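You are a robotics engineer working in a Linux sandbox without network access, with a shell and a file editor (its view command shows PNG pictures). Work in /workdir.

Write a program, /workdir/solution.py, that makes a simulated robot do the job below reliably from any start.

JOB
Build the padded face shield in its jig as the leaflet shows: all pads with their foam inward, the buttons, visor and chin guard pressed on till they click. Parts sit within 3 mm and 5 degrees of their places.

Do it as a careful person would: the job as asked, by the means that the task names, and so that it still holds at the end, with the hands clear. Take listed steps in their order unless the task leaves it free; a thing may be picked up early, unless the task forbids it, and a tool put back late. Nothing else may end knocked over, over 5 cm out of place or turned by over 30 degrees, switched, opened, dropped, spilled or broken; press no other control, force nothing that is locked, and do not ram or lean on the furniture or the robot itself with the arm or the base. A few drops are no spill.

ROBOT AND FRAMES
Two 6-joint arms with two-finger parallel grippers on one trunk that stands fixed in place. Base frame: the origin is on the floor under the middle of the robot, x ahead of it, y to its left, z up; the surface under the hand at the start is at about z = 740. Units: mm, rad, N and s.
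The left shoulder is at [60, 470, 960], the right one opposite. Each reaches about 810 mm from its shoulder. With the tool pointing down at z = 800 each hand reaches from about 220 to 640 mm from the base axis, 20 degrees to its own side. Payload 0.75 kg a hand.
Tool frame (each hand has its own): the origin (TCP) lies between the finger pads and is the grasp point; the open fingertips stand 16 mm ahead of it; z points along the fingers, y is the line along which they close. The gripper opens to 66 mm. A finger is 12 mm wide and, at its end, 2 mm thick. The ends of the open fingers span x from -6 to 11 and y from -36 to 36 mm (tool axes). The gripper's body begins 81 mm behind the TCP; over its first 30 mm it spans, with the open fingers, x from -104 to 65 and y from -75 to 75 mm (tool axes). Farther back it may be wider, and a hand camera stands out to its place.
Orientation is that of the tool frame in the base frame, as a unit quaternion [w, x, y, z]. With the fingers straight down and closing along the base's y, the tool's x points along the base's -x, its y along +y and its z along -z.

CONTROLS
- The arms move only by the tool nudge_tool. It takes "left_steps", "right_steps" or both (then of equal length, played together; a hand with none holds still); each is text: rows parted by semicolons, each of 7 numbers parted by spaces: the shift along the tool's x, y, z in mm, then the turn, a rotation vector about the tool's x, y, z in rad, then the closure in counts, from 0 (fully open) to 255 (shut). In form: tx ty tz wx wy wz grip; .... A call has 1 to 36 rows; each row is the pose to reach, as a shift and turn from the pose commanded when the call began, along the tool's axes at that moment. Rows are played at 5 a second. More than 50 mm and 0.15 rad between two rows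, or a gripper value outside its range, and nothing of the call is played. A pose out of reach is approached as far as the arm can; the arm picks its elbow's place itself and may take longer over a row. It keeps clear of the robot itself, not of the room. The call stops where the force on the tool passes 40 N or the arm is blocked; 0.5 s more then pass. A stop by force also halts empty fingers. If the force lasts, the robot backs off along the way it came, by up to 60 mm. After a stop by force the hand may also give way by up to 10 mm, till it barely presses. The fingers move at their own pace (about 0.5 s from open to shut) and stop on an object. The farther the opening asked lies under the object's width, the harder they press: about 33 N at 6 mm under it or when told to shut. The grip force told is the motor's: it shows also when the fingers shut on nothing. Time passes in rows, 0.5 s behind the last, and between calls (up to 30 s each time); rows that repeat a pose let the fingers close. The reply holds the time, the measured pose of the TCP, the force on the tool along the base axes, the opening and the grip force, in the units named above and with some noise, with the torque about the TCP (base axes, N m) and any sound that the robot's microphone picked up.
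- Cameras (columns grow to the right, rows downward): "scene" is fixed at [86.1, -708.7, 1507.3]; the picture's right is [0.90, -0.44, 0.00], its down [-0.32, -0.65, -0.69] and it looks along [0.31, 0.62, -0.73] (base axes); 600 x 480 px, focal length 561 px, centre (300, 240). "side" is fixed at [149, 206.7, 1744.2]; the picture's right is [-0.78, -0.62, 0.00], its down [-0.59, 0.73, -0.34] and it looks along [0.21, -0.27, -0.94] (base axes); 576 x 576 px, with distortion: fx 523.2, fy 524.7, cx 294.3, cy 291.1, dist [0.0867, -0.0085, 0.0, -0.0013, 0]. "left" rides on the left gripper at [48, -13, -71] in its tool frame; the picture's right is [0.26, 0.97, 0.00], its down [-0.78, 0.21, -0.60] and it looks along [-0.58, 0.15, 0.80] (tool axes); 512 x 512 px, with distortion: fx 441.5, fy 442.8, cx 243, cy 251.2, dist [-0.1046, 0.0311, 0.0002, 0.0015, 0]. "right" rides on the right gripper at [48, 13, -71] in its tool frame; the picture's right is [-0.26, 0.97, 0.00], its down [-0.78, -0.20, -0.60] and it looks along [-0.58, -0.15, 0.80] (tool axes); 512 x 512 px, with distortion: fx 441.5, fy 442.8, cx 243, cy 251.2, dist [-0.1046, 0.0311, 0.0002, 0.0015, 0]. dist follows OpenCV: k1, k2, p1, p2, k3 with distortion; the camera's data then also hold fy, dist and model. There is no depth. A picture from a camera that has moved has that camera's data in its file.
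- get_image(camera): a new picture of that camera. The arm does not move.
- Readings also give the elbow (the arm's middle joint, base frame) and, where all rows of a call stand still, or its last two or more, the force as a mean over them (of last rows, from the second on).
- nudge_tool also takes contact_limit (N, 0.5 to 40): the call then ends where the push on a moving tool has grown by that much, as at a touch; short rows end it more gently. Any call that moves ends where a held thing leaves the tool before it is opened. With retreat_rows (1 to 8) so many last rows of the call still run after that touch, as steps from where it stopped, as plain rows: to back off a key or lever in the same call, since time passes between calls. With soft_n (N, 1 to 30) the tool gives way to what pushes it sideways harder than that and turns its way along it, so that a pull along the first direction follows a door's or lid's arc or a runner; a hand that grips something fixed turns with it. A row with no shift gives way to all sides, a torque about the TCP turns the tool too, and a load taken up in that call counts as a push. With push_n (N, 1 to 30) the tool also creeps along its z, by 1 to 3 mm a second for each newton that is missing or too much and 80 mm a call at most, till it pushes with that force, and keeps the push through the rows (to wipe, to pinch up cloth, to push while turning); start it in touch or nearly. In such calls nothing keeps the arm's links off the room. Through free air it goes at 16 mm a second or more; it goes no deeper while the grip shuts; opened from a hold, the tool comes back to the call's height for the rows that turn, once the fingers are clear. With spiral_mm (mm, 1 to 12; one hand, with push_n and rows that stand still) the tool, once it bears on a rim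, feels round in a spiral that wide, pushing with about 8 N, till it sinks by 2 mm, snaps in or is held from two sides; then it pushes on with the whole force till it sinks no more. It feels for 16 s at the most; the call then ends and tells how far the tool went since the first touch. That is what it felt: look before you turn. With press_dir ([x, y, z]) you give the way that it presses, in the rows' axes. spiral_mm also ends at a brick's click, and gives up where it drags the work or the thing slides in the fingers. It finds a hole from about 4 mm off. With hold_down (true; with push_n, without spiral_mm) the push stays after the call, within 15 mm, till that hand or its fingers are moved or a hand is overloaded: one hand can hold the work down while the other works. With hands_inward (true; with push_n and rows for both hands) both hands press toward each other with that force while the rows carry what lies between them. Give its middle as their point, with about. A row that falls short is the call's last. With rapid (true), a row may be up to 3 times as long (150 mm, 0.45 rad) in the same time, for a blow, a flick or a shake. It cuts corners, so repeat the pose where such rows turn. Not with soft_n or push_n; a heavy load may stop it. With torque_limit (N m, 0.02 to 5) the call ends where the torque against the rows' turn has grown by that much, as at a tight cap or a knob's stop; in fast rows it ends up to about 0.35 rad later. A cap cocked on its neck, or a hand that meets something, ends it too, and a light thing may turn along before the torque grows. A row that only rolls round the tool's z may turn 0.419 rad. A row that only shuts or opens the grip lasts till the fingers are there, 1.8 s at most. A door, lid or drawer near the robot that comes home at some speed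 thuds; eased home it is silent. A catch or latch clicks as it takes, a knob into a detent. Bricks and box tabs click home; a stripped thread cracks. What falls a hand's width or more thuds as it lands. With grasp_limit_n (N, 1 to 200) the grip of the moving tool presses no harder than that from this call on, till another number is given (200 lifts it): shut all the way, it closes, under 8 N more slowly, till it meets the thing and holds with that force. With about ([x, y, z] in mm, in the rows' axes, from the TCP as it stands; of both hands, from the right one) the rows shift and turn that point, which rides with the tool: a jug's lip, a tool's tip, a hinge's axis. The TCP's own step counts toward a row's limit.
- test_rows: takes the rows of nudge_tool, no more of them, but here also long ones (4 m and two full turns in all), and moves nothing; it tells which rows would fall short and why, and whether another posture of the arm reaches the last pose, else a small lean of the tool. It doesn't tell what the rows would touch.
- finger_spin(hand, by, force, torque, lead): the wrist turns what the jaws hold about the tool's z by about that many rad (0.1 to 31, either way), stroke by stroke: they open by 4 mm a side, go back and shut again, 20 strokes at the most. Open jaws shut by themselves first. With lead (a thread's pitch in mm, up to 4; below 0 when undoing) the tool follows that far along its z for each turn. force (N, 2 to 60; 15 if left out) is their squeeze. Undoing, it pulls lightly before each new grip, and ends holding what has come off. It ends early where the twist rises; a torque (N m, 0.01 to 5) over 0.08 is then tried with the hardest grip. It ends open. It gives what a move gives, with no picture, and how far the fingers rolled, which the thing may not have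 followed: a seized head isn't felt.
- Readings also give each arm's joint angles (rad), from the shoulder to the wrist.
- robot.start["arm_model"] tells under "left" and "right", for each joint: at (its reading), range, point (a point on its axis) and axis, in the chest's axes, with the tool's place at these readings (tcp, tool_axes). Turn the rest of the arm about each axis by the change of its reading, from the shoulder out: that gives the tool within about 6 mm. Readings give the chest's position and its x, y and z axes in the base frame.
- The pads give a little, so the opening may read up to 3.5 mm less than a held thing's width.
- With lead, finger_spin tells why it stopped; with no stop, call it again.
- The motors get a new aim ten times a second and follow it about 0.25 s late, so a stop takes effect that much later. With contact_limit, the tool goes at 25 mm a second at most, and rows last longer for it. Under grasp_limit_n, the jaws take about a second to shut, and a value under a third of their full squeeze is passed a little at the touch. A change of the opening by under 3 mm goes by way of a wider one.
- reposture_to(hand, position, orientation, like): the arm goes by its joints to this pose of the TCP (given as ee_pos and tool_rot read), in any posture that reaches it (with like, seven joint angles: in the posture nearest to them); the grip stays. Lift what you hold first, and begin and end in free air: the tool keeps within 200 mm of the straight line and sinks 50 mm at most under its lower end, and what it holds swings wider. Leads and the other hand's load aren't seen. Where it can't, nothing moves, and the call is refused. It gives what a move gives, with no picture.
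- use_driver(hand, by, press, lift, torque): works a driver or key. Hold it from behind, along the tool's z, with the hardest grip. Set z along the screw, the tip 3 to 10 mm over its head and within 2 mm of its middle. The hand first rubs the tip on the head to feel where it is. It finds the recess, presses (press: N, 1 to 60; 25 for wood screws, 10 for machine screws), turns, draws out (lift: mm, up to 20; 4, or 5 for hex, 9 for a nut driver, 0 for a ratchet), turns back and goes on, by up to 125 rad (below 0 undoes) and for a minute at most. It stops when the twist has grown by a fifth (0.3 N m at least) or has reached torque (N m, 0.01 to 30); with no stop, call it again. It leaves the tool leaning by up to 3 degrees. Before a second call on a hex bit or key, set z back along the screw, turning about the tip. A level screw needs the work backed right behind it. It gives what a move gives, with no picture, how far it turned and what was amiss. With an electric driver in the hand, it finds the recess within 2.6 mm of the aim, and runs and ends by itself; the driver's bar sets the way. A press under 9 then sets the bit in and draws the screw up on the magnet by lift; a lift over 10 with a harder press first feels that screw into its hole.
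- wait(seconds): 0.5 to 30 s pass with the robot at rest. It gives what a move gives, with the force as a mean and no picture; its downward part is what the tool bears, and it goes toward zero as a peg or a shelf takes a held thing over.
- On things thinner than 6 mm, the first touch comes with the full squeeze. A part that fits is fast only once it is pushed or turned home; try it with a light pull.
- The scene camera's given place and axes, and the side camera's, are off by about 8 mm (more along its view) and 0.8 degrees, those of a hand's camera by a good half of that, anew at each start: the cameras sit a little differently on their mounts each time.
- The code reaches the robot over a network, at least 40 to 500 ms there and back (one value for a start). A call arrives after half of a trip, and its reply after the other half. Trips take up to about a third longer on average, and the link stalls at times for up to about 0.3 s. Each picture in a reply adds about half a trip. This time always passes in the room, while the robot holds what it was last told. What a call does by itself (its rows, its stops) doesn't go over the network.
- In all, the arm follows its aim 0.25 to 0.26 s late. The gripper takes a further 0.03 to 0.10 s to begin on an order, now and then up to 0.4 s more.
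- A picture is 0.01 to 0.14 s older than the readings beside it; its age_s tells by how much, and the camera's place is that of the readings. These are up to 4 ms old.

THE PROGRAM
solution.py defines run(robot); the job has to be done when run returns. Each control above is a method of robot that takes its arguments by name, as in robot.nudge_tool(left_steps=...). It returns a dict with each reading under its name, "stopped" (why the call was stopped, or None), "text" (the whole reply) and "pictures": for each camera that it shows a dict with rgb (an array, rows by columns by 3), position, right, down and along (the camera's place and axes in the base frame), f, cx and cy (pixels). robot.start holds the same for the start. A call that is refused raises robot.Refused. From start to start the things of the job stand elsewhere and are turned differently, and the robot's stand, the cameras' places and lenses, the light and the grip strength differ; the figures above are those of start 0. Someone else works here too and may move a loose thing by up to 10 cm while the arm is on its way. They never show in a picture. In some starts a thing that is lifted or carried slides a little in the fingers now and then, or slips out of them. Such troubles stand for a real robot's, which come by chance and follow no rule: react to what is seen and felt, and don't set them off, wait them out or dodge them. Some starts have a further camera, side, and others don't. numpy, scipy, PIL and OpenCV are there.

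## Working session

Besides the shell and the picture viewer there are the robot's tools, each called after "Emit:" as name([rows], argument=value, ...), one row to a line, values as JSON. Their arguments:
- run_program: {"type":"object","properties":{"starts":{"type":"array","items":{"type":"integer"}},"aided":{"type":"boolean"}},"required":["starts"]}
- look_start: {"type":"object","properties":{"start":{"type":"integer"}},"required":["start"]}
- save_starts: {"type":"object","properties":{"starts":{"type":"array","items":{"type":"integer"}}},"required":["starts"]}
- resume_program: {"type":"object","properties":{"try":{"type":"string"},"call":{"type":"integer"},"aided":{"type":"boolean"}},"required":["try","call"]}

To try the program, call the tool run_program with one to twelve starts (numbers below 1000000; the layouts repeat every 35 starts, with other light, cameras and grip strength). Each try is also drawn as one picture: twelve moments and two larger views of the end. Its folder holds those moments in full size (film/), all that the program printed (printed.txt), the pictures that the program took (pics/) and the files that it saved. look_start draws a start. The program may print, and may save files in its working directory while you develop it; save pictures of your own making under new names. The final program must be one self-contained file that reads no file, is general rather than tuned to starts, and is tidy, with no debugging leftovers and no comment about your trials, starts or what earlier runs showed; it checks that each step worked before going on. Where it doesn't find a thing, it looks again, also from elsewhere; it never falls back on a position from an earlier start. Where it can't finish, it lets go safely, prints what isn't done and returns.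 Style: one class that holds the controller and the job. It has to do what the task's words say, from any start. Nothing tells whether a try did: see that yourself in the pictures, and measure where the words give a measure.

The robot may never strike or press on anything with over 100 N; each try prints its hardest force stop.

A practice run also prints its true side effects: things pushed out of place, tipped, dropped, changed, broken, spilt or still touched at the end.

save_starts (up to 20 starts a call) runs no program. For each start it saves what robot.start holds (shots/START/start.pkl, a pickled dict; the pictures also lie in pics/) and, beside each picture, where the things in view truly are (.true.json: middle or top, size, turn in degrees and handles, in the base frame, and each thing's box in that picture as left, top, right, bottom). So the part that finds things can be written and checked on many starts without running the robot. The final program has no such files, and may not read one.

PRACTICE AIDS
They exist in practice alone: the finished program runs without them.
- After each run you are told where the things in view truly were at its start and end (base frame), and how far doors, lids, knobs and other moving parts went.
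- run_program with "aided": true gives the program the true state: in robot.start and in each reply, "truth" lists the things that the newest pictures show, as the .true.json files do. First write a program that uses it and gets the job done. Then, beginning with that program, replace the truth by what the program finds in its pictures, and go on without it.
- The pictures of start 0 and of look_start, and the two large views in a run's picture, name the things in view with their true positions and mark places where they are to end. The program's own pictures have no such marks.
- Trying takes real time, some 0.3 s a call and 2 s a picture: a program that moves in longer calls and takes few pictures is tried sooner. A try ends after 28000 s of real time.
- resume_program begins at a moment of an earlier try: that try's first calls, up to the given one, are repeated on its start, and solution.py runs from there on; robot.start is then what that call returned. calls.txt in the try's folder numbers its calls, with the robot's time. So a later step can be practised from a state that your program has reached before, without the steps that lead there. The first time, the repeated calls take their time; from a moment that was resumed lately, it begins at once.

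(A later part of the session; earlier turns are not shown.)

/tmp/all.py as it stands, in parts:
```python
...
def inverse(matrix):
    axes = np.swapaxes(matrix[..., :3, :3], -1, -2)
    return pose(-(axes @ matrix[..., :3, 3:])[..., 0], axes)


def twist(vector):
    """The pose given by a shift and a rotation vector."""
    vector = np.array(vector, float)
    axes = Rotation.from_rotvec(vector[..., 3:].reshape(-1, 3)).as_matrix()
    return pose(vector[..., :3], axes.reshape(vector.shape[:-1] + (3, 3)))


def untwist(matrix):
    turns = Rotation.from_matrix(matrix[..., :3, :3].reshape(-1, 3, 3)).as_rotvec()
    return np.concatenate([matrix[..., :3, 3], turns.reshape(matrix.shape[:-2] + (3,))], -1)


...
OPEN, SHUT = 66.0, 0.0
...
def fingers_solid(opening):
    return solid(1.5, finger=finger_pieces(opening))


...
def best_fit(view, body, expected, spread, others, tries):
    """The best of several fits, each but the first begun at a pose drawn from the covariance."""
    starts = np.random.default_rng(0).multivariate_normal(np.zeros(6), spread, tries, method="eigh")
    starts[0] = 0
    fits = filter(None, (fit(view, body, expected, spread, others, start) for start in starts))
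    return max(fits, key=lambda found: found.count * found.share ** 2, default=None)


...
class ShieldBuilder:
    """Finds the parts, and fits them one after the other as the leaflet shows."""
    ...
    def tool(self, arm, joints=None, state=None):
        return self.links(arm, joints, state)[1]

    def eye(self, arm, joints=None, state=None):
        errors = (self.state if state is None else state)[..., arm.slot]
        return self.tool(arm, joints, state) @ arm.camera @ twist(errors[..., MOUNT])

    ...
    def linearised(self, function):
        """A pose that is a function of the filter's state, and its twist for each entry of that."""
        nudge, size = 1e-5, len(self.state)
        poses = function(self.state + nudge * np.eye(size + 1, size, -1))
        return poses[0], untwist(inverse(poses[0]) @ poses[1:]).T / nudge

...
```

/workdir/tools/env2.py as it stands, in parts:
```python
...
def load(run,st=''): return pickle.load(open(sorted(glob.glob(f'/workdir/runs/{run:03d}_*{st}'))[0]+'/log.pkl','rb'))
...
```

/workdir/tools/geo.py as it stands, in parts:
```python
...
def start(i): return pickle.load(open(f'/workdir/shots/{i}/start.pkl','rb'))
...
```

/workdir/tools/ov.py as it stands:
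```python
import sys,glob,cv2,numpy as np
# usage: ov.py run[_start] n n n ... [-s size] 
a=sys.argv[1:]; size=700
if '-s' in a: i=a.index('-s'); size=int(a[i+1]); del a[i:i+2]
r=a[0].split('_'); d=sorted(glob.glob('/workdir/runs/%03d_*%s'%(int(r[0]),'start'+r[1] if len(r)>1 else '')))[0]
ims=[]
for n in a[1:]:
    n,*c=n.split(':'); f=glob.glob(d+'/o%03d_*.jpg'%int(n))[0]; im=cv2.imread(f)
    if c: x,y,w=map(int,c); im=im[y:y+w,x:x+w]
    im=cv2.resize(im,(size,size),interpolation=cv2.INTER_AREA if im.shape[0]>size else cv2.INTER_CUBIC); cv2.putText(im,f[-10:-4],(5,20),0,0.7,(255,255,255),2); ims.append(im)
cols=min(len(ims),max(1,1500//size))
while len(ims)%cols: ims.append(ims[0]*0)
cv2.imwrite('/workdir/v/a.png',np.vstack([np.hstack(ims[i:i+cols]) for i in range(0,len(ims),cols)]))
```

View /workdir/v/a.png

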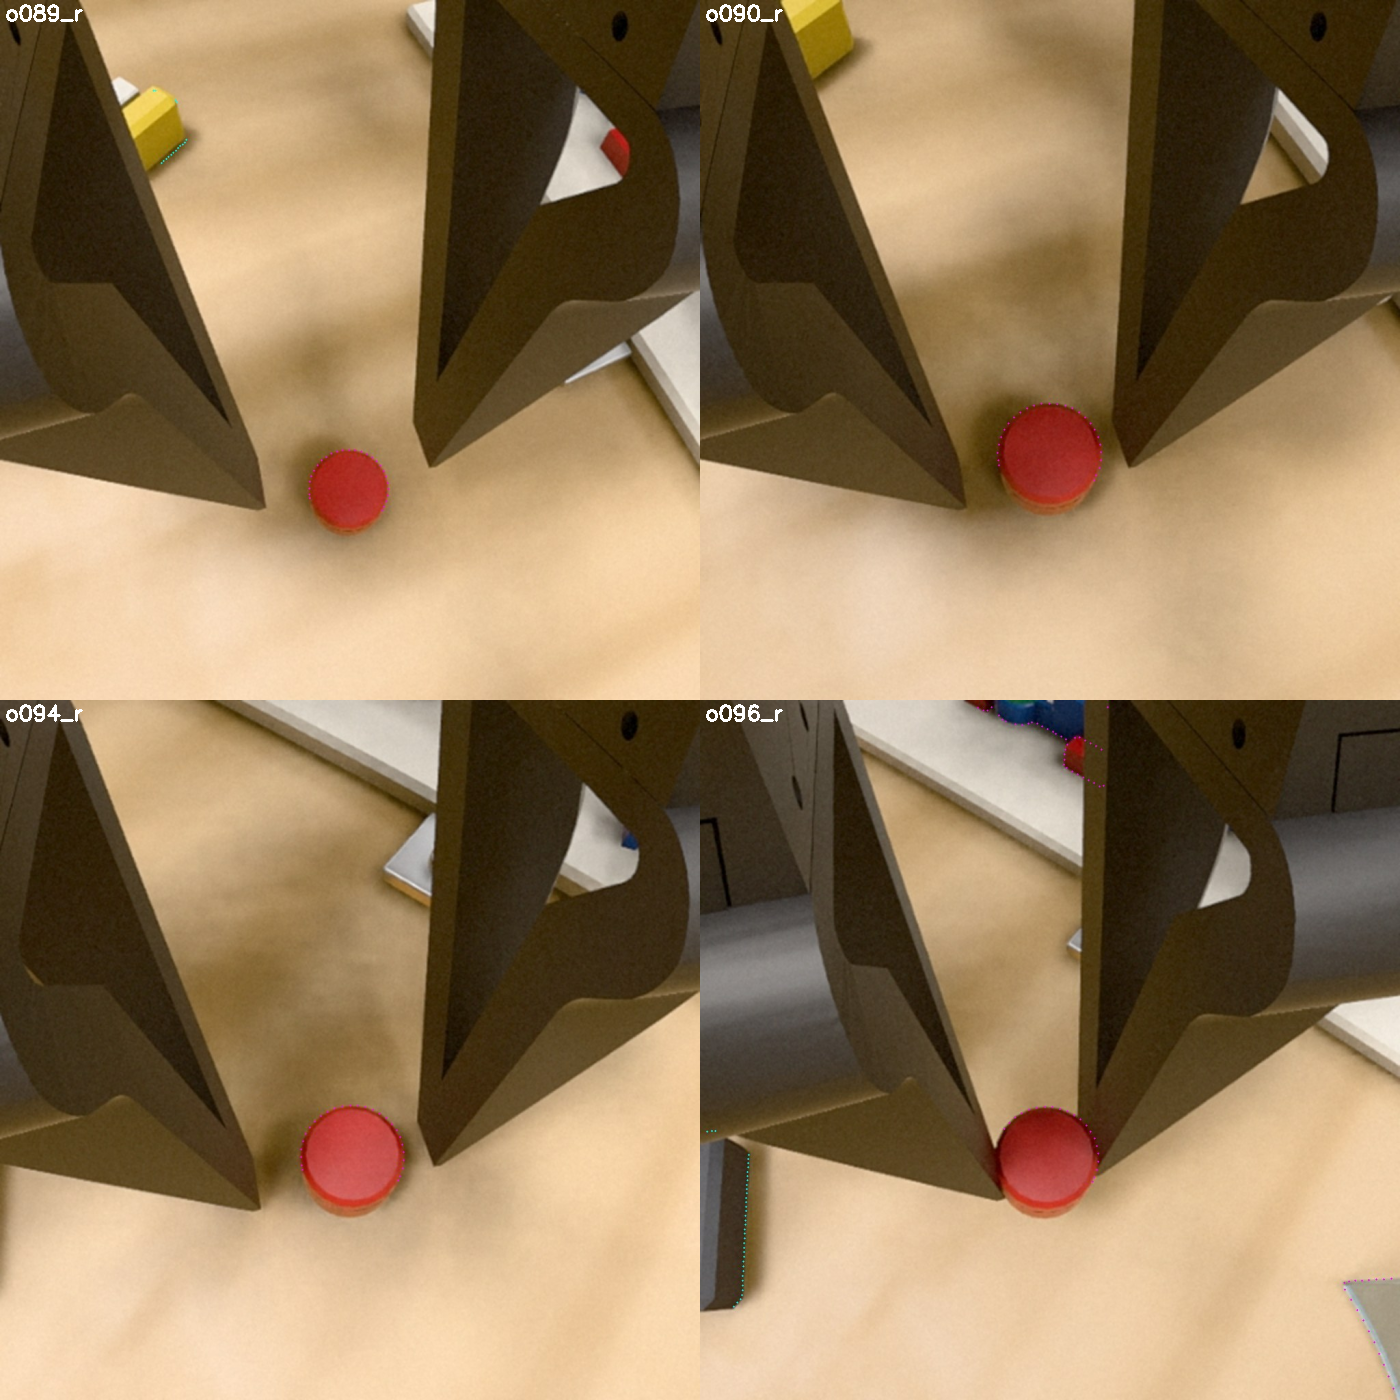

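```bash
cd /workdir; for s in 0 1 2 3 4 5; do echo "== $s"; grep fingers runs/027_start$s/trace.txt | head -3; grep "picked" runs/027_start$s/trace.txt | awk '{print $3}' | tr '\n' ' '; echo; grep "picked" runs/027_start$s/trace.txt | sed 's/.*picked [a-z]* \[\([^]]*\)\].*/\1/' | awk '{printf "%s ",$3}'; echo; done; python3 - <<'E'
import pickle,numpy as np
np.set_printoptions(precision=2,suppress=True,linewidth=200)
for s in range(6):
    x=pickle.load(open(f'/workdir/runs/027_start{s}/log.pkl','rb'))['state']
    for a in (0,33): print(s,'off',x[a:a+9]*57.3,'base',x[a+9:a+12],x[a+12:a+15]*57.3,'fl',x[a+15:a+18],x[a+18:a+21]*57.3,'mount',x[a+27:a+30],x[a+30:a+33]*57.3)
E
```

```text
== 0
     ('fingers', np.float64(66.0)) ok  share 0.99 n 92 surprise 6.8 [1.4 2.3 7. ] [ 0.3  0.6 -0.2]
     ('fingers', np.float64(66.0)) ok  share 0.99 n 96 surprise 10.5 [ 1.9 -4.4  5.7] [ 0.5  0.8 -0.3]
left left left right right right left right right right left right right right right 
1.26 -0.86 -1. -0.07 0.96 0.36 -0.33 -0.97 1.77 -0.49 -0.67 1.2 0.65 -0.73 -0.58 
== 1
     ('fingers', np.float64(66.0)) ok  share 0.98 n 95 surprise 2.7 [ 1.5 -3.2  3.2] [-0.2  0.4  0. ]
     ('fingers', np.float64(66.0)) BAD share 0.94 n 113 surprise 43.5 [-2.5 -4.4  1.7] [ 0.5 -0.2  2.2]
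left left left left left left left right left right left left left left right left right right left 
2.18 -0.1 -1.07 1.24 0.3 1.34 0.49 0.39 1.35 -0. 0.8 0.73 -0.74 -0.92 0.84 -0.31 -0.68 -0.87 -0.27 
== 2
     ('fingers', np.float64(66.0)) ok  share 1.00 n 113 surprise 3.3 [-5.2 -0.7 -2.1] [-0.1  0.4  0.1]
     ('fingers', np.float64(66.0)) ok  share 1.00 n 117 surprise 0.8 [-1.8  0.3 -1.1] [ 0.2 -0.   0.2]
left left left right right left right left right right right left right right left right 
2.71 0.84 -1.3 -2.69 0.19 2.65 -1.34 1. 0.32 0.48 -0.79 -1.17 1.19 0.62 0.24 -0.68 
== 3
     ('fingers', np.float64(66.0)) ok  share 0.98 n 102 surprise 3.0 [-0.7  1.6 -3.5] [-0.1 -0.1  0.5]
     ('fingers', np.float64(66.0)) ok  share 0.66 n 67 surprise 2.2 [ 2.2 -1.6  1.4] [-0.   0.5  0.1]
left left left left right 
-0.33 -0.75 -1.21 -0.13 -8.11 
== 4
     ('fingers', np.float64(66.0)) ok  share 0.95 n 94 surprise 7.9 [-2.6 -8.2  5.5] [-0.3 -0.1  0.5]
     ('fingers', np.float64(66.0)) ok  share 1.00 n 121 surprise 2.2 [-2.5  0.8  4.2] [-0.3  0.2  0.1]
left left left left right left right left 
0.28 -5.3 0.33 -0.99 -0.1 0.83 -0.28 0.36 
== 5
     ('fingers', np.float64(66.0)) ok  share 0.97 n 84 surprise 3.9 [ 3.1 -2.5 -3.1] [0.6 0.1 0. ]
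     ('fingers', np.float64(66.0)) ok  share 0.67 n 69 surprise 1.2 [0.3 2.4 1.8] [ 0.2  0.1 -0.1]
left left left right left right right 
-0.9 -1.23 0.01 -7.74 -2.01 -7.67 -6.82 
0 off [ 0.2   0.53 -0.85 -0.54 -0.66 -1.71 -0.15  0.25  0.02] base [-0.08 -1.55  0.13] [-0.    0.02  0.  ] fl [ 0.31 -0.04 -0.32] [-0.03  0.02  0.21] mount [-2.55  3.77 -5.2 ] [-0.67 -0.07  0.25]
0 off [ 0.41  0.26 -0.09 -1.44 -1.16  3.01  0.01 -0.04  0.06] base [-0.41  0.19 -1.1 ] [ 0.03 -0.25 -0.  ] fl [ 0.8   0.15 -1.05] [0.12 0.06 0.06] mount [ 4.18  2.74 -3.82] [-0.69  0.35  0.58]
1 off [-0.06 -0.12  0.2   0.51  0.61  1.17 -0.01 -0.01  0.06] base [ 0.35 -0.21  0.6 ] [-0.05  0.04  0.  ] fl [ 0.89 -0.94  0.21] [0.01 0.15 0.02] mount [ 3.    3.15 -1.13] [-0.35 -0.21 -0.16]
1 off [ 0.5   0.32 -0.27 -2.    1.3  -2.22 -0.15  0.1   0.01] base [0.23 0.   1.16] [-0.1   0.18  0.02] fl [ 0.72 -0.31 -1.38] [-0.12  0.25 -0.25] mount [ 6.25 -0.79 -8.19] [-0.05 -0.06 -0.16]
2 off [-0.16  0.35  0.42 -0.68 -0.76  0.79  0.07 -0.18  0.09] base [-0.3  -1.37  0.22] [ 0.06 -0.62  0.01] fl [0.03 0.52 0.32] [-0.   -0.09  0.05] mount [ 2.15 -5.73 -1.  ] [-0.36 -0.09 -0.19]
2 off [ 0.65  0.28  0.44 -1.04 -2.85  1.2  -0.05 -0.06 -0.03] base [-0.    0.43  1.07] [-0.16 -0.3   0.01] fl [ 0.44  0.49 -1.06] [0.13 0.04 0.07] mount [-1.08 -1.96  0.02] [ 0.1   0.25 -0.05]
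3 off [ 0.15  0.2   0.34  0.27 -2.91  0.59 -0.09  0.11 -0.19] base [0.52 0.14 1.56] [ 0.05 -0.23 -0.01] fl [ 0.93 -0.33  0.35] [-0.08  0.09  0.  ] mount [-1.7  -2.79  2.26] [ 0.11  0.19 -0.44]
3 off [ 0.4  -0.02 -0.37 -2.05 -0.61 -0.27 -0.05  0.01  0.06] base [0.23 0.48 0.73] [-0.18  0.29  0.  ] fl [ 4.71 -2.11 -9.8 ] [ 0.25 -0.11  0.01] mount [ 0.86  2.51 -1.28] [-0.33  0.61 -0.39]
4 off [ 0.68 -0.52 -0.12 -0.65 -1.23  1.67 -0.07 -0.11 -0.07] base [-0.82  0.62 -0.67] [ 0.12  0.67 -0.01] fl [-0.17 -0.34 -0.44] [ 0.11  0.03 -0.08] mount [ 8.52  3.22 -4.55] [ 0.16  0.08 -0.52]
4 off [-0.3  -0.55 -0.05 -0.14  0.44 -1.12  0.13 -0.06 -0.06] base [-0.29  0.26 -1.85] [-0.06  0.26 -0.  ] fl [ 0.09  0.24 -0.87] [ 0.16 -0.14  0.04] mount [-1.24  0.28 -4.65] [-0.26 -0.12 -0.18]
5 off [-1.09 -0.68 -0.16  1.16  2.59  2.18  0.1  -0.15 -0.04] base [ 2.    0.54 -2.02] [-0.05  0.5   0.04] fl [0.76 0.67 0.06] [-0.06  0.11 -0.32] mount [0.97 0.77 4.59] [-0.24  0.4   0.28]
5 off [ 0.81 -0.3  -0.28 -0.33 -2.06 -0.35  0.04  0.06 -0.05] base [-0.96  0.58 -1.11] [-0.03  0.32  0.01] fl [ 4.85 -1.39 -9.53] [0.22 0.04 0.3 ] mount [-3.82  2.9  -2.12] [ 0.1   0.71 -0.24]
```

```bash
cd /workdir; cat > /tmp/a.py <<'E'
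exec(open('/workdir/tools/env3.py').read())
rows=[]
for i in range(36):
    class R0: Refused=Exception; start=geo.start(i)
    b=ShieldBuilder(R0); s='%2d'%i
    for arm in b.arms:
        seen,slopes=b.linearised(lambda st: inverse(b.eye(arm,state=st))@b.tool(arm,state=st))
        sp=slopes@b.spread@slopes.T
        for tries in (1,12):
            t=time.time(); f=best_fit(arm.view,fingers_solid(OPEN),seen,sp,[],tries)
            s+=' | %.2f %3d %4.1f'%(f.share,f.count,f.surprise)
        m=untwist(seen@inverse(seen@twist(f.twist))); s+=' %s'%m[:3].round(1)
        if f.share>0.9: rows.append(m)
    print(s)
rows=np.array(rows); print(rows.mean(0),rows.std(0)*[1,1,1,57,57,57],time.time()-t)
E
python3 /tmp/a.py
```

```text
 0 | 0.99  92  6.8 | 0.99  92  6.8 [-2.5  3.7 -5.3] | 0.99  96 10.5 | 0.99  96 10.5 [ 4.   2.9 -4.2]
 1 | 0.98  95  2.7 | 0.98  95  2.7 [ 3.   3.2 -1.3] | 0.94 113 43.5 | 1.00 101 10.0 [ 5.3 -0.4 -9. ]
 2 | 1.00 113  3.3 | 1.00 113  3.3 [ 2.2 -5.7 -1.1] | 1.00 117  0.8 | 1.00 117  0.8 [-1.1 -1.9 -0.1]
 3 | 0.98 102  3.0 | 0.99 103  3.0 [-1.7 -2.8  2.2] | 0.66  67  2.2 | 0.98 114 11.6 [ -1.7   5.3 -11.8]
 4 | 0.95  94  7.9 | 0.95  94  7.9 [ 8.5  3.2 -4.7] | 1.00 121  2.2 | 1.00 121  2.2 [-1.2  0.3 -4.7]
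 5 | 0.97  84  3.9 | 0.97  84  3.9 [1.  0.8 4.6] | 0.67  69  1.2 | 0.99 119  9.7 [ -5.8   5.1 -11.5]
 6 | 1.00  82  2.6 | 1.00  82  2.6 [-0.9  4.   3.7] | 0.99  94  2.7 | 0.99  94  2.7 [2.6 2.6 3.3]
 7 | 1.00 109  2.4 | 1.00 109  2.4 [ 0.3 -1.1 -1. ] | 0.99 107  4.6 | 0.99 107  4.6 [-0.7  1.2 -0.2]
 8 | 1.00  85  4.4 | 1.00  85  4.4 [-2.9  3.3  4. ] | 0.47  48  1.3 | 1.00  71 10.3 [-2.1  2.3 13.3]
 9 | 0.93  67  5.6 | 0.95  69  5.6 [4.  0.9 9.5] | 0.99 104  2.7 | 0.99 104  2.7 [-0.9 -1.8  3.6]
10 | 0.97  99  0.4 | 0.97  99  0.4 [-1.   0.6  1.7] | 1.00 106  3.2 | 1.00 106  3.2 [-1.1 -2.5  4.2]
11 | 1.00 119  6.6 | 1.00 119  6.6 [ 3.4 -0.9 -7.2] | 0.86 102 44.1 | 0.98 132  4.6 [-3.2 -1.6 -7.6]
12 | 0.98 105  0.9 | 0.98 105  0.9 [-0.2 -1.8  0.4] | 0.99  95  1.3 | 0.99  95  1.3 [-0.7  3.6  1.8]
13 | 0.91 105  2.2 | 0.91 105  2.2 [-0.3 -4.8 -1.3] | 0.97 115  3.4 | 0.97 115  3.4 [ 0.3 -5.7  1. ]
14 | 0.62  53  9.7 | 1.00  81  3.2 [-0.3  2.1  6.2] | 1.00 105  4.8 | 1.00 105  4.8 [-0.3  4.2 -3.1]
15 | 1.00 116  3.4 | 1.00 116  3.4 [ 1.2 -2.7 -0.8] | 1.00 114  2.2 | 1.00 114  2.2 [-1.6  0.5 -3. ]
16 | 0.53  51  6.8 | 0.94  82  5.5 [-2.1 -1.7  9.1] | 1.00 100  1.5 | 1.00 100  1.5 [-1.1  3.3 -1.1]
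17 | 0.98 100  2.1 | 0.98 100  2.1 [ 0.9 -1.8  3.6] | 0.84  96 15.6 | 1.00 117  4.4 [ 0.7  0.7 -7.2]
18 | 0.88 103 18.6 | 0.99 109  5.9 [-1.  -0.7 -8.5] | 1.00 115  1.3 | 1.00 115  1.3 [-4.2 -2.8  0. ]
19 | 0.98  98  3.1 | 0.98  98  3.1 [ 3.2 -3.3  3.4] | 1.00 115  6.3 | 1.00 115  6.3 [ 0.5 -2.9 -1.7]
20 | 0.99 113  3.5 | 0.99 113  3.5 [-0.4 -5.1  0.6] | 1.00 126  3.6 | 1.00 126  3.6 [-2.6 -0.  -5.8]
21 | 0.39  34 20.0 | 1.00  73 12.3 [-0.7 -3.4 14.5] | 1.00 101  1.6 | 1.00 101  1.6 [ 1.4  3.  -0.3]
22 | 0.99  81  1.5 | 0.99  81  1.5 [ 1.6  4.1 -0.3] | 1.00 109  0.5 | 1.00 109  0.5 [-0.8 -0.6  1.2]
23 | 1.00  98  1.6 | 1.00  99  1.6 [0.2 0.4 0.5] | 1.00 124  1.8 | 1.00 124  1.8 [-0.9 -0.4 -5.6]
24 | 0.96  95  3.3 | 0.96  95  3.3 [-1.5 -0.   3.5] | 1.00 112  4.5 | 1.00 112  4.5 [ 1.1  1.7 -5.9]
25 | 1.00  84  2.9 | 1.00  84  2.9 [0.2 1.8 4.3] | 0.97 105  3.1 | 0.97 105  3.1 [-1.8 -1.2  1.1]
26 | 0.96 105  2.6 | 0.96 105  2.6 [-0.9  2.  -5.4] | 1.00  87  5.0 | 1.00  89  5.0 [-0.4 -1.   9.4]
27 | 0.97  88  2.9 | 0.97  88  2.9 [1.6 2.1 2.8] | 0.99 114  3.8 | 0.99 114  3.8 [-0.6  0.4 -1.6]
28 | 1.00  89  2.1 | 1.00  89  2.1 [-2.8  2.2 -2.9] | 1.00 107  1.2 | 1.00 107  1.2 [ 0.4 -0.9  1.6]
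29 | 0.84  88 24.4 | 0.99 107  3.0 [-1.   2.1 -5.9] | 0.99 117  3.3 | 0.99 117  3.3 [ 1.7 -3.3 -1.4]
30 | 0.94 101  2.1 | 0.94 101  2.1 [ 4.9  0.5 -2.7] | 1.00 104  1.5 | 1.00 104  1.5 [-2.5  3.4 -2.9]
31 | 0.92  72  2.9 | 0.92  72  2.9 [0.2 4.  5.6] | 1.00  83  3.9 | 1.00  83  3.9 [0.3 5.  6.6]
32 | 0.98  98  1.8 | 0.98  98  1.8 [-3.1 -1.4 -4.4] | 1.00 118  1.8 | 1.00 118  1.8 [-1.2 -1.7 -0.7]
33 | 0.98  96  2.7 | 0.99  97  2.7 [-2.7 -0.7 -3.6] | 0.99 108  2.9 | 0.99 108  2.9 [ 1.7 -2.5  2.6]
34 | 0.90 102 22.9 | 0.97  91  7.1 [-4.8  1.1 -9.5] | 1.00 126  6.2 | 1.00 126  6.2 [-2.2 -2.7 -4.3]
35 | 0.99  90  4.1 | 0.99  90  4.1 [-1.8  6.  -2.8] | 0.89  92 20.7 | 0.97  92  9.8 [ 4.4  4.2 -6.8]
[-0.15  0.36 -0.55 -0.    0.   -0.  ] [2.41 2.8  5.29 0.29 0.25 0.26] 1.5576367378234863
```

```bash
cd /workdir; awk '/#242 =====/{f=1} /#316/{exit} f' runs/027_start0/trace.txt | grep -v "stops so far" | cut -c1-140 | grep -v -E "^     (temple|chin|visor|strap|jig|button)|settle|n 1[0-9] "
```

```text
   #242 ===== wide pad right cost 6.3 [ 311.1  -258.13]
 pic o064_r #244 (328.0 -257.0 799.7 | -0.1 -27.8 yaw -174.7) gap 47.9
     wide pad ok  share 1.00 n 88 surprise 0.2 [-0.   0.4  0.3] [ 0.  -0.  -0.1]
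     wide pad BAD share 0.12 n 2 surprise 0.1 [-0.3  0.1  0. ] [-0.  0. -0.]
 pic o065_r #249 (326.1 -256.7 758.1 | -0.1 -28.9 yaw -174.7) gap 47.9
     wide pad ok  share 1.00 n 88 surprise 0.2 [0.  0.2 0. ] [-0. -0. -0.]
   #250 picked right [-0.09  0.05  0.96] [ 0.16  0.88 -0.02] gap 34.9
 pic o066_r #252 (327.3 -256.7 789.9 | 0.0 -28.8 yaw -174.5) gap 34.9
     wide pad ok  share 1.00 n 66 surprise 0.1 [-0.  -0.1 -0.2] [ 0.2  0.  -0.1]
 pic o067_r #256 (522.0 -21.0 793.2 | 0.1 -29.0 yaw 0.0) gap 34.9
     frame ok  share 0.96 n 123 surprise 12.4 [ 0.2  0.2 -0.2] [0.4 0.7 0.1]
     wide pad ok  share 0.96 n 51 surprise 1.0 [ 0.1 -0.3  0.8] [-1.3  0.1  0. ]
      hover    #256 (-1.0 2.2 28.2 | -1.8 0.7 yaw -0.1) doubt 0.56 sdz 0.6 F [1.9 1.5 3.5] gap 34.9
 pic o068_l #259 (530.9 123.6 938.5 | 33.4 -13.2 yaw 29.3) gap 65.7
     frame ok  share 0.95 n 317 surprise 0.7 [ 0.3  0.4 -0.2] [0.1 0.1 0. ]
     wide pad ok  share 0.56 n 28 surprise 5.2 [ 0.   0.1 -0.1] [ 2.5  0.2 -0. ]
 pic o069_r #261 (523.0 -20.4 780.5 | -0.8 -30.7 yaw -0.4) gap 34.9
     frame ok  share 0.80 n 141 surprise 5.6 [0.1 0.3 0.4] [0.2 0.4 0.1]
 pic o070_l #262 (531.0 123.1 939.0 | 33.5 -13.3 yaw 29.4) gap 65.7
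     frame ok  share 0.94 n 314 surprise 0.9 [-0.1  0.1  0.1] [-0.   0.1  0. ]
      gate     #267 (-0.8 0.1 15.0 | -0.4 -0.6 yaw 0.5) doubt 0.41 sdz 0.5 F [-7.4 -8.4 -0.9] gap 34.9
      push 0   #268 (0.1 1.0 11.3 | 0.2 -0.3 yaw 0.4) F [-11.1 -13.5   5. ] gap 34.9
      push 0   #269 (-0.1 0.0 9.0 | -0.3 -0.4 yaw 0.3) F [ 9.2 10.5 -1.3] gap 34.9
      push 0   #270 (-0.1 -0.4 8.6 | -0.8 -0.6 yaw 0.5) F [10.5 13.9  1. ] gap 34.9
      push 3   #271 (-0.1 -0.3 8.6 | -0.8 -0.6 yaw 0.5) F [12.2 14.1  1. ] gap 34.9
      stuck    #271 (-0.1 -0.3 8.6 | -0.8 -0.6 yaw 0.5) doubt 0.55 sdz 0.6 F [12.2 14.1  1. ] gap 34.9
 pic o071_r #274 (524.4 -19.0 797.4 | -0.8 -30.3 yaw -0.4) gap 34.9
     frame ok  share 0.93 n 131 surprise 7.9 [-0.8 -1.1 -0.5] [ 0.1 -0.1 -0.2]
     wide pad ok  share 1.00 n 34 surprise 0.4 [0.  0.1 0. ] [-0.3 -0.2 -0.1]
      hover    #274 (2.6 -0.8 32.1 | -0.2 -0.3 yaw 0.1) doubt 0.46 sdz 0.6 F [ 0.9  0.7 -6.2] gap 34.9
 pic o072_l #276 (540.9 119.1 868.1 | 7.5 28.1 yaw 72.7) gap 65.7
     frame ok  share 0.93 n 295 surprise 2.5 [-0.8 -0.5  0.2] [ 0.1 -0.1 -0.1]
     wide pad ok  share 0.98 n 64 surprise 1.3 [-0.3 -0.1 -0.2] [ 0.  0. -0.]
     wide pad ok  share 0.78 n 69 surprise 3.0 [-0.2  0.   0.4] [ 0.   0.1 -0.2]
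     wide pad BAD share 0.54 n 32 surprise 2.3 [-0.1  0.9 -3.5] [ 5.8 -0.9 -2. ]
      hover    #276 (3.0 -1.3 34.3 | -0.2 -0.5 yaw 0.2) doubt 4.14 sdz 4.3 F [ 7.2  9.7 -5.3] gap 34.9
 pic o073_l #278 (535.3 127.5 947.5 | 33.8 -14.0 yaw 29.4) gap 65.7
     frame ok  share 0.92 n 297 surprise 0.3 [-0.1 -0.2  0.1] [ 0.  0. -0.]
     wide pad ok  share 0.56 n 39 surprise 1.9 [-0.1  1.3  0.2] [ 9.4  1.9 -0.2]
 pic o074_r #282 (524.5 -21.2 783.4 | -2.8 -40.2 yaw -0.8) gap 34.9
     frame ok  share 0.89 n 83 surprise 6.5 [0.3 0.5 0.2] [0.  0.2 0.4]
     wide pad ok  share 0.56 n 23 surprise 12.1 [0.3 1.  0.3] [-0.2 -1.3 -0.5]
 pic o075_l #283 (534.7 128.1 947.6 | 33.9 -14.0 yaw 29.5) gap 65.7
     frame ok  share 0.95 n 308 surprise 9.8 [ 0.5  0.5 -0.2] [0.  0.1 0.2]
     wide pad BAD share 0.32 n 20 surprise 15.8 [ 0.1 -1.  -0.9] [ 0.6  0.  -0.1]
     wide pad ok  share 0.69 n 47 surprise 1.2 [-0.2 -0.1 -0. ] [ 0.  0. -0.]
      gate     #288 (2.1 -2.1 21.5 | -0.6 -0.4 yaw 0.5) doubt 0.65 sdz 0.6 F [-0.4  0.8  8.6] gap 34.9
      push 0   #289 (1.3 -0.7 20.8 | -0.2 0.1 yaw 0.5) F [ 5.7  5.5 -2.4] gap 34.9
      push 3   #290 (0.6 -0.3 21.1 | -0.7 -0.3 yaw 0.6) F [ 8.5 12.9  2.3] gap 34.9
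      stuck    #290 (0.6 -0.3 21.1 | -0.7 -0.3 yaw 0.6) doubt 0.70 sdz 0.7 F [ 8.5 12.9  2.3] gap 34.9
 pic o076_r #295 (523.6 -20.3 783.0 | -1.4 -39.9 yaw 0.4) gap 34.9
     frame ok  share 0.96 n 106 surprise 8.5 [ 0.8 -0.2  0. ] [0.1 0.4 0.2]
     wide pad ok  share 0.96 n 26 surprise 5.1 [ 0.1 -0.1  0.1] [-1.1 -0.8  0.7]
 pic o077_l #296 (533.7 127.9 949.5 | 34.0 -14.1 yaw 29.5) gap 65.7
     frame ok  share 0.95 n 314 surprise 2.5 [ 0.5  0.2 -0. ] [0.  0.  0.1]
     wide pad ok  share 0.93 n 65 surprise 3.1 [-0.3 -0.1 -0.2] [ 0.   0.  -0.1]
      gate     #301 (2.8 -0.9 21.5 | -1.3 -0.3 yaw 0.6) doubt 0.70 sdz 0.7 F [ -8.7 -11.8   8.5] gap 34.9
      push 0   #302 (-0.1 -0.7 21.5 | -0.8 0.2 yaw 0.0) F [-3.9 -4.9  0. ] gap 34.9
      push 3   #303 (-0.0 -0.6 21.3 | -0.8 0.3 yaw 0.3) F [ 8.7 11.4  2.4] gap 34.9
      stuck    #303 (-0.0 0.6 21.3 | -0.8 0.3 yaw 0.3) doubt 0.71 sdz 0.7 F [ 8.7 11.4  2.4] gap 34.9
 pic o078_r #308 (525.6 -18.4 783.4 | -0.4 -39.4 yaw 0.6) gap 34.9
     frame ok  share 0.83 n 114 surprise 1.7 [ 0.1 -0.4  0.5] [0.1 0.  0. ]
     wide pad ok  share 0.62 n 26 surprise 1.8 [ 0.1 -0.   0.4] [-0.6 -0.7  0.1]
 pic o079_l #309 (533.2 127.9 951.3 | 34.1 -14.2 yaw 29.5) gap 65.7
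     frame ok  share 0.94 n 305 surprise 1.6 [ 0.4 -0.3  0.2] [-0.1 -0.  -0. ]
     wide pad ok  share 0.98 n 52 surprise 3.1 [-0.1  0.  -0.4] [0.1 0.  0. ]
      gate     #314 (3.5 -3.0 22.0 | -0.7 -1.1 yaw 1.3) doubt 0.64 sdz 0.6 F [-3.8 -4.8  7.9] gap 34.9
      push 0   #315 (0.7 -0.5 21.4 | -0.3 -0.5 yaw 0.8) F [ 3.   3.6 -1.5] gap 34.9
```

```bash
cd /workdir; rm -f v/a.png; python3 tools/ov.py 27_0 68 69 71 72 73 77 -s 500 2>&1 | tail -2
```

```text
(no output)
```

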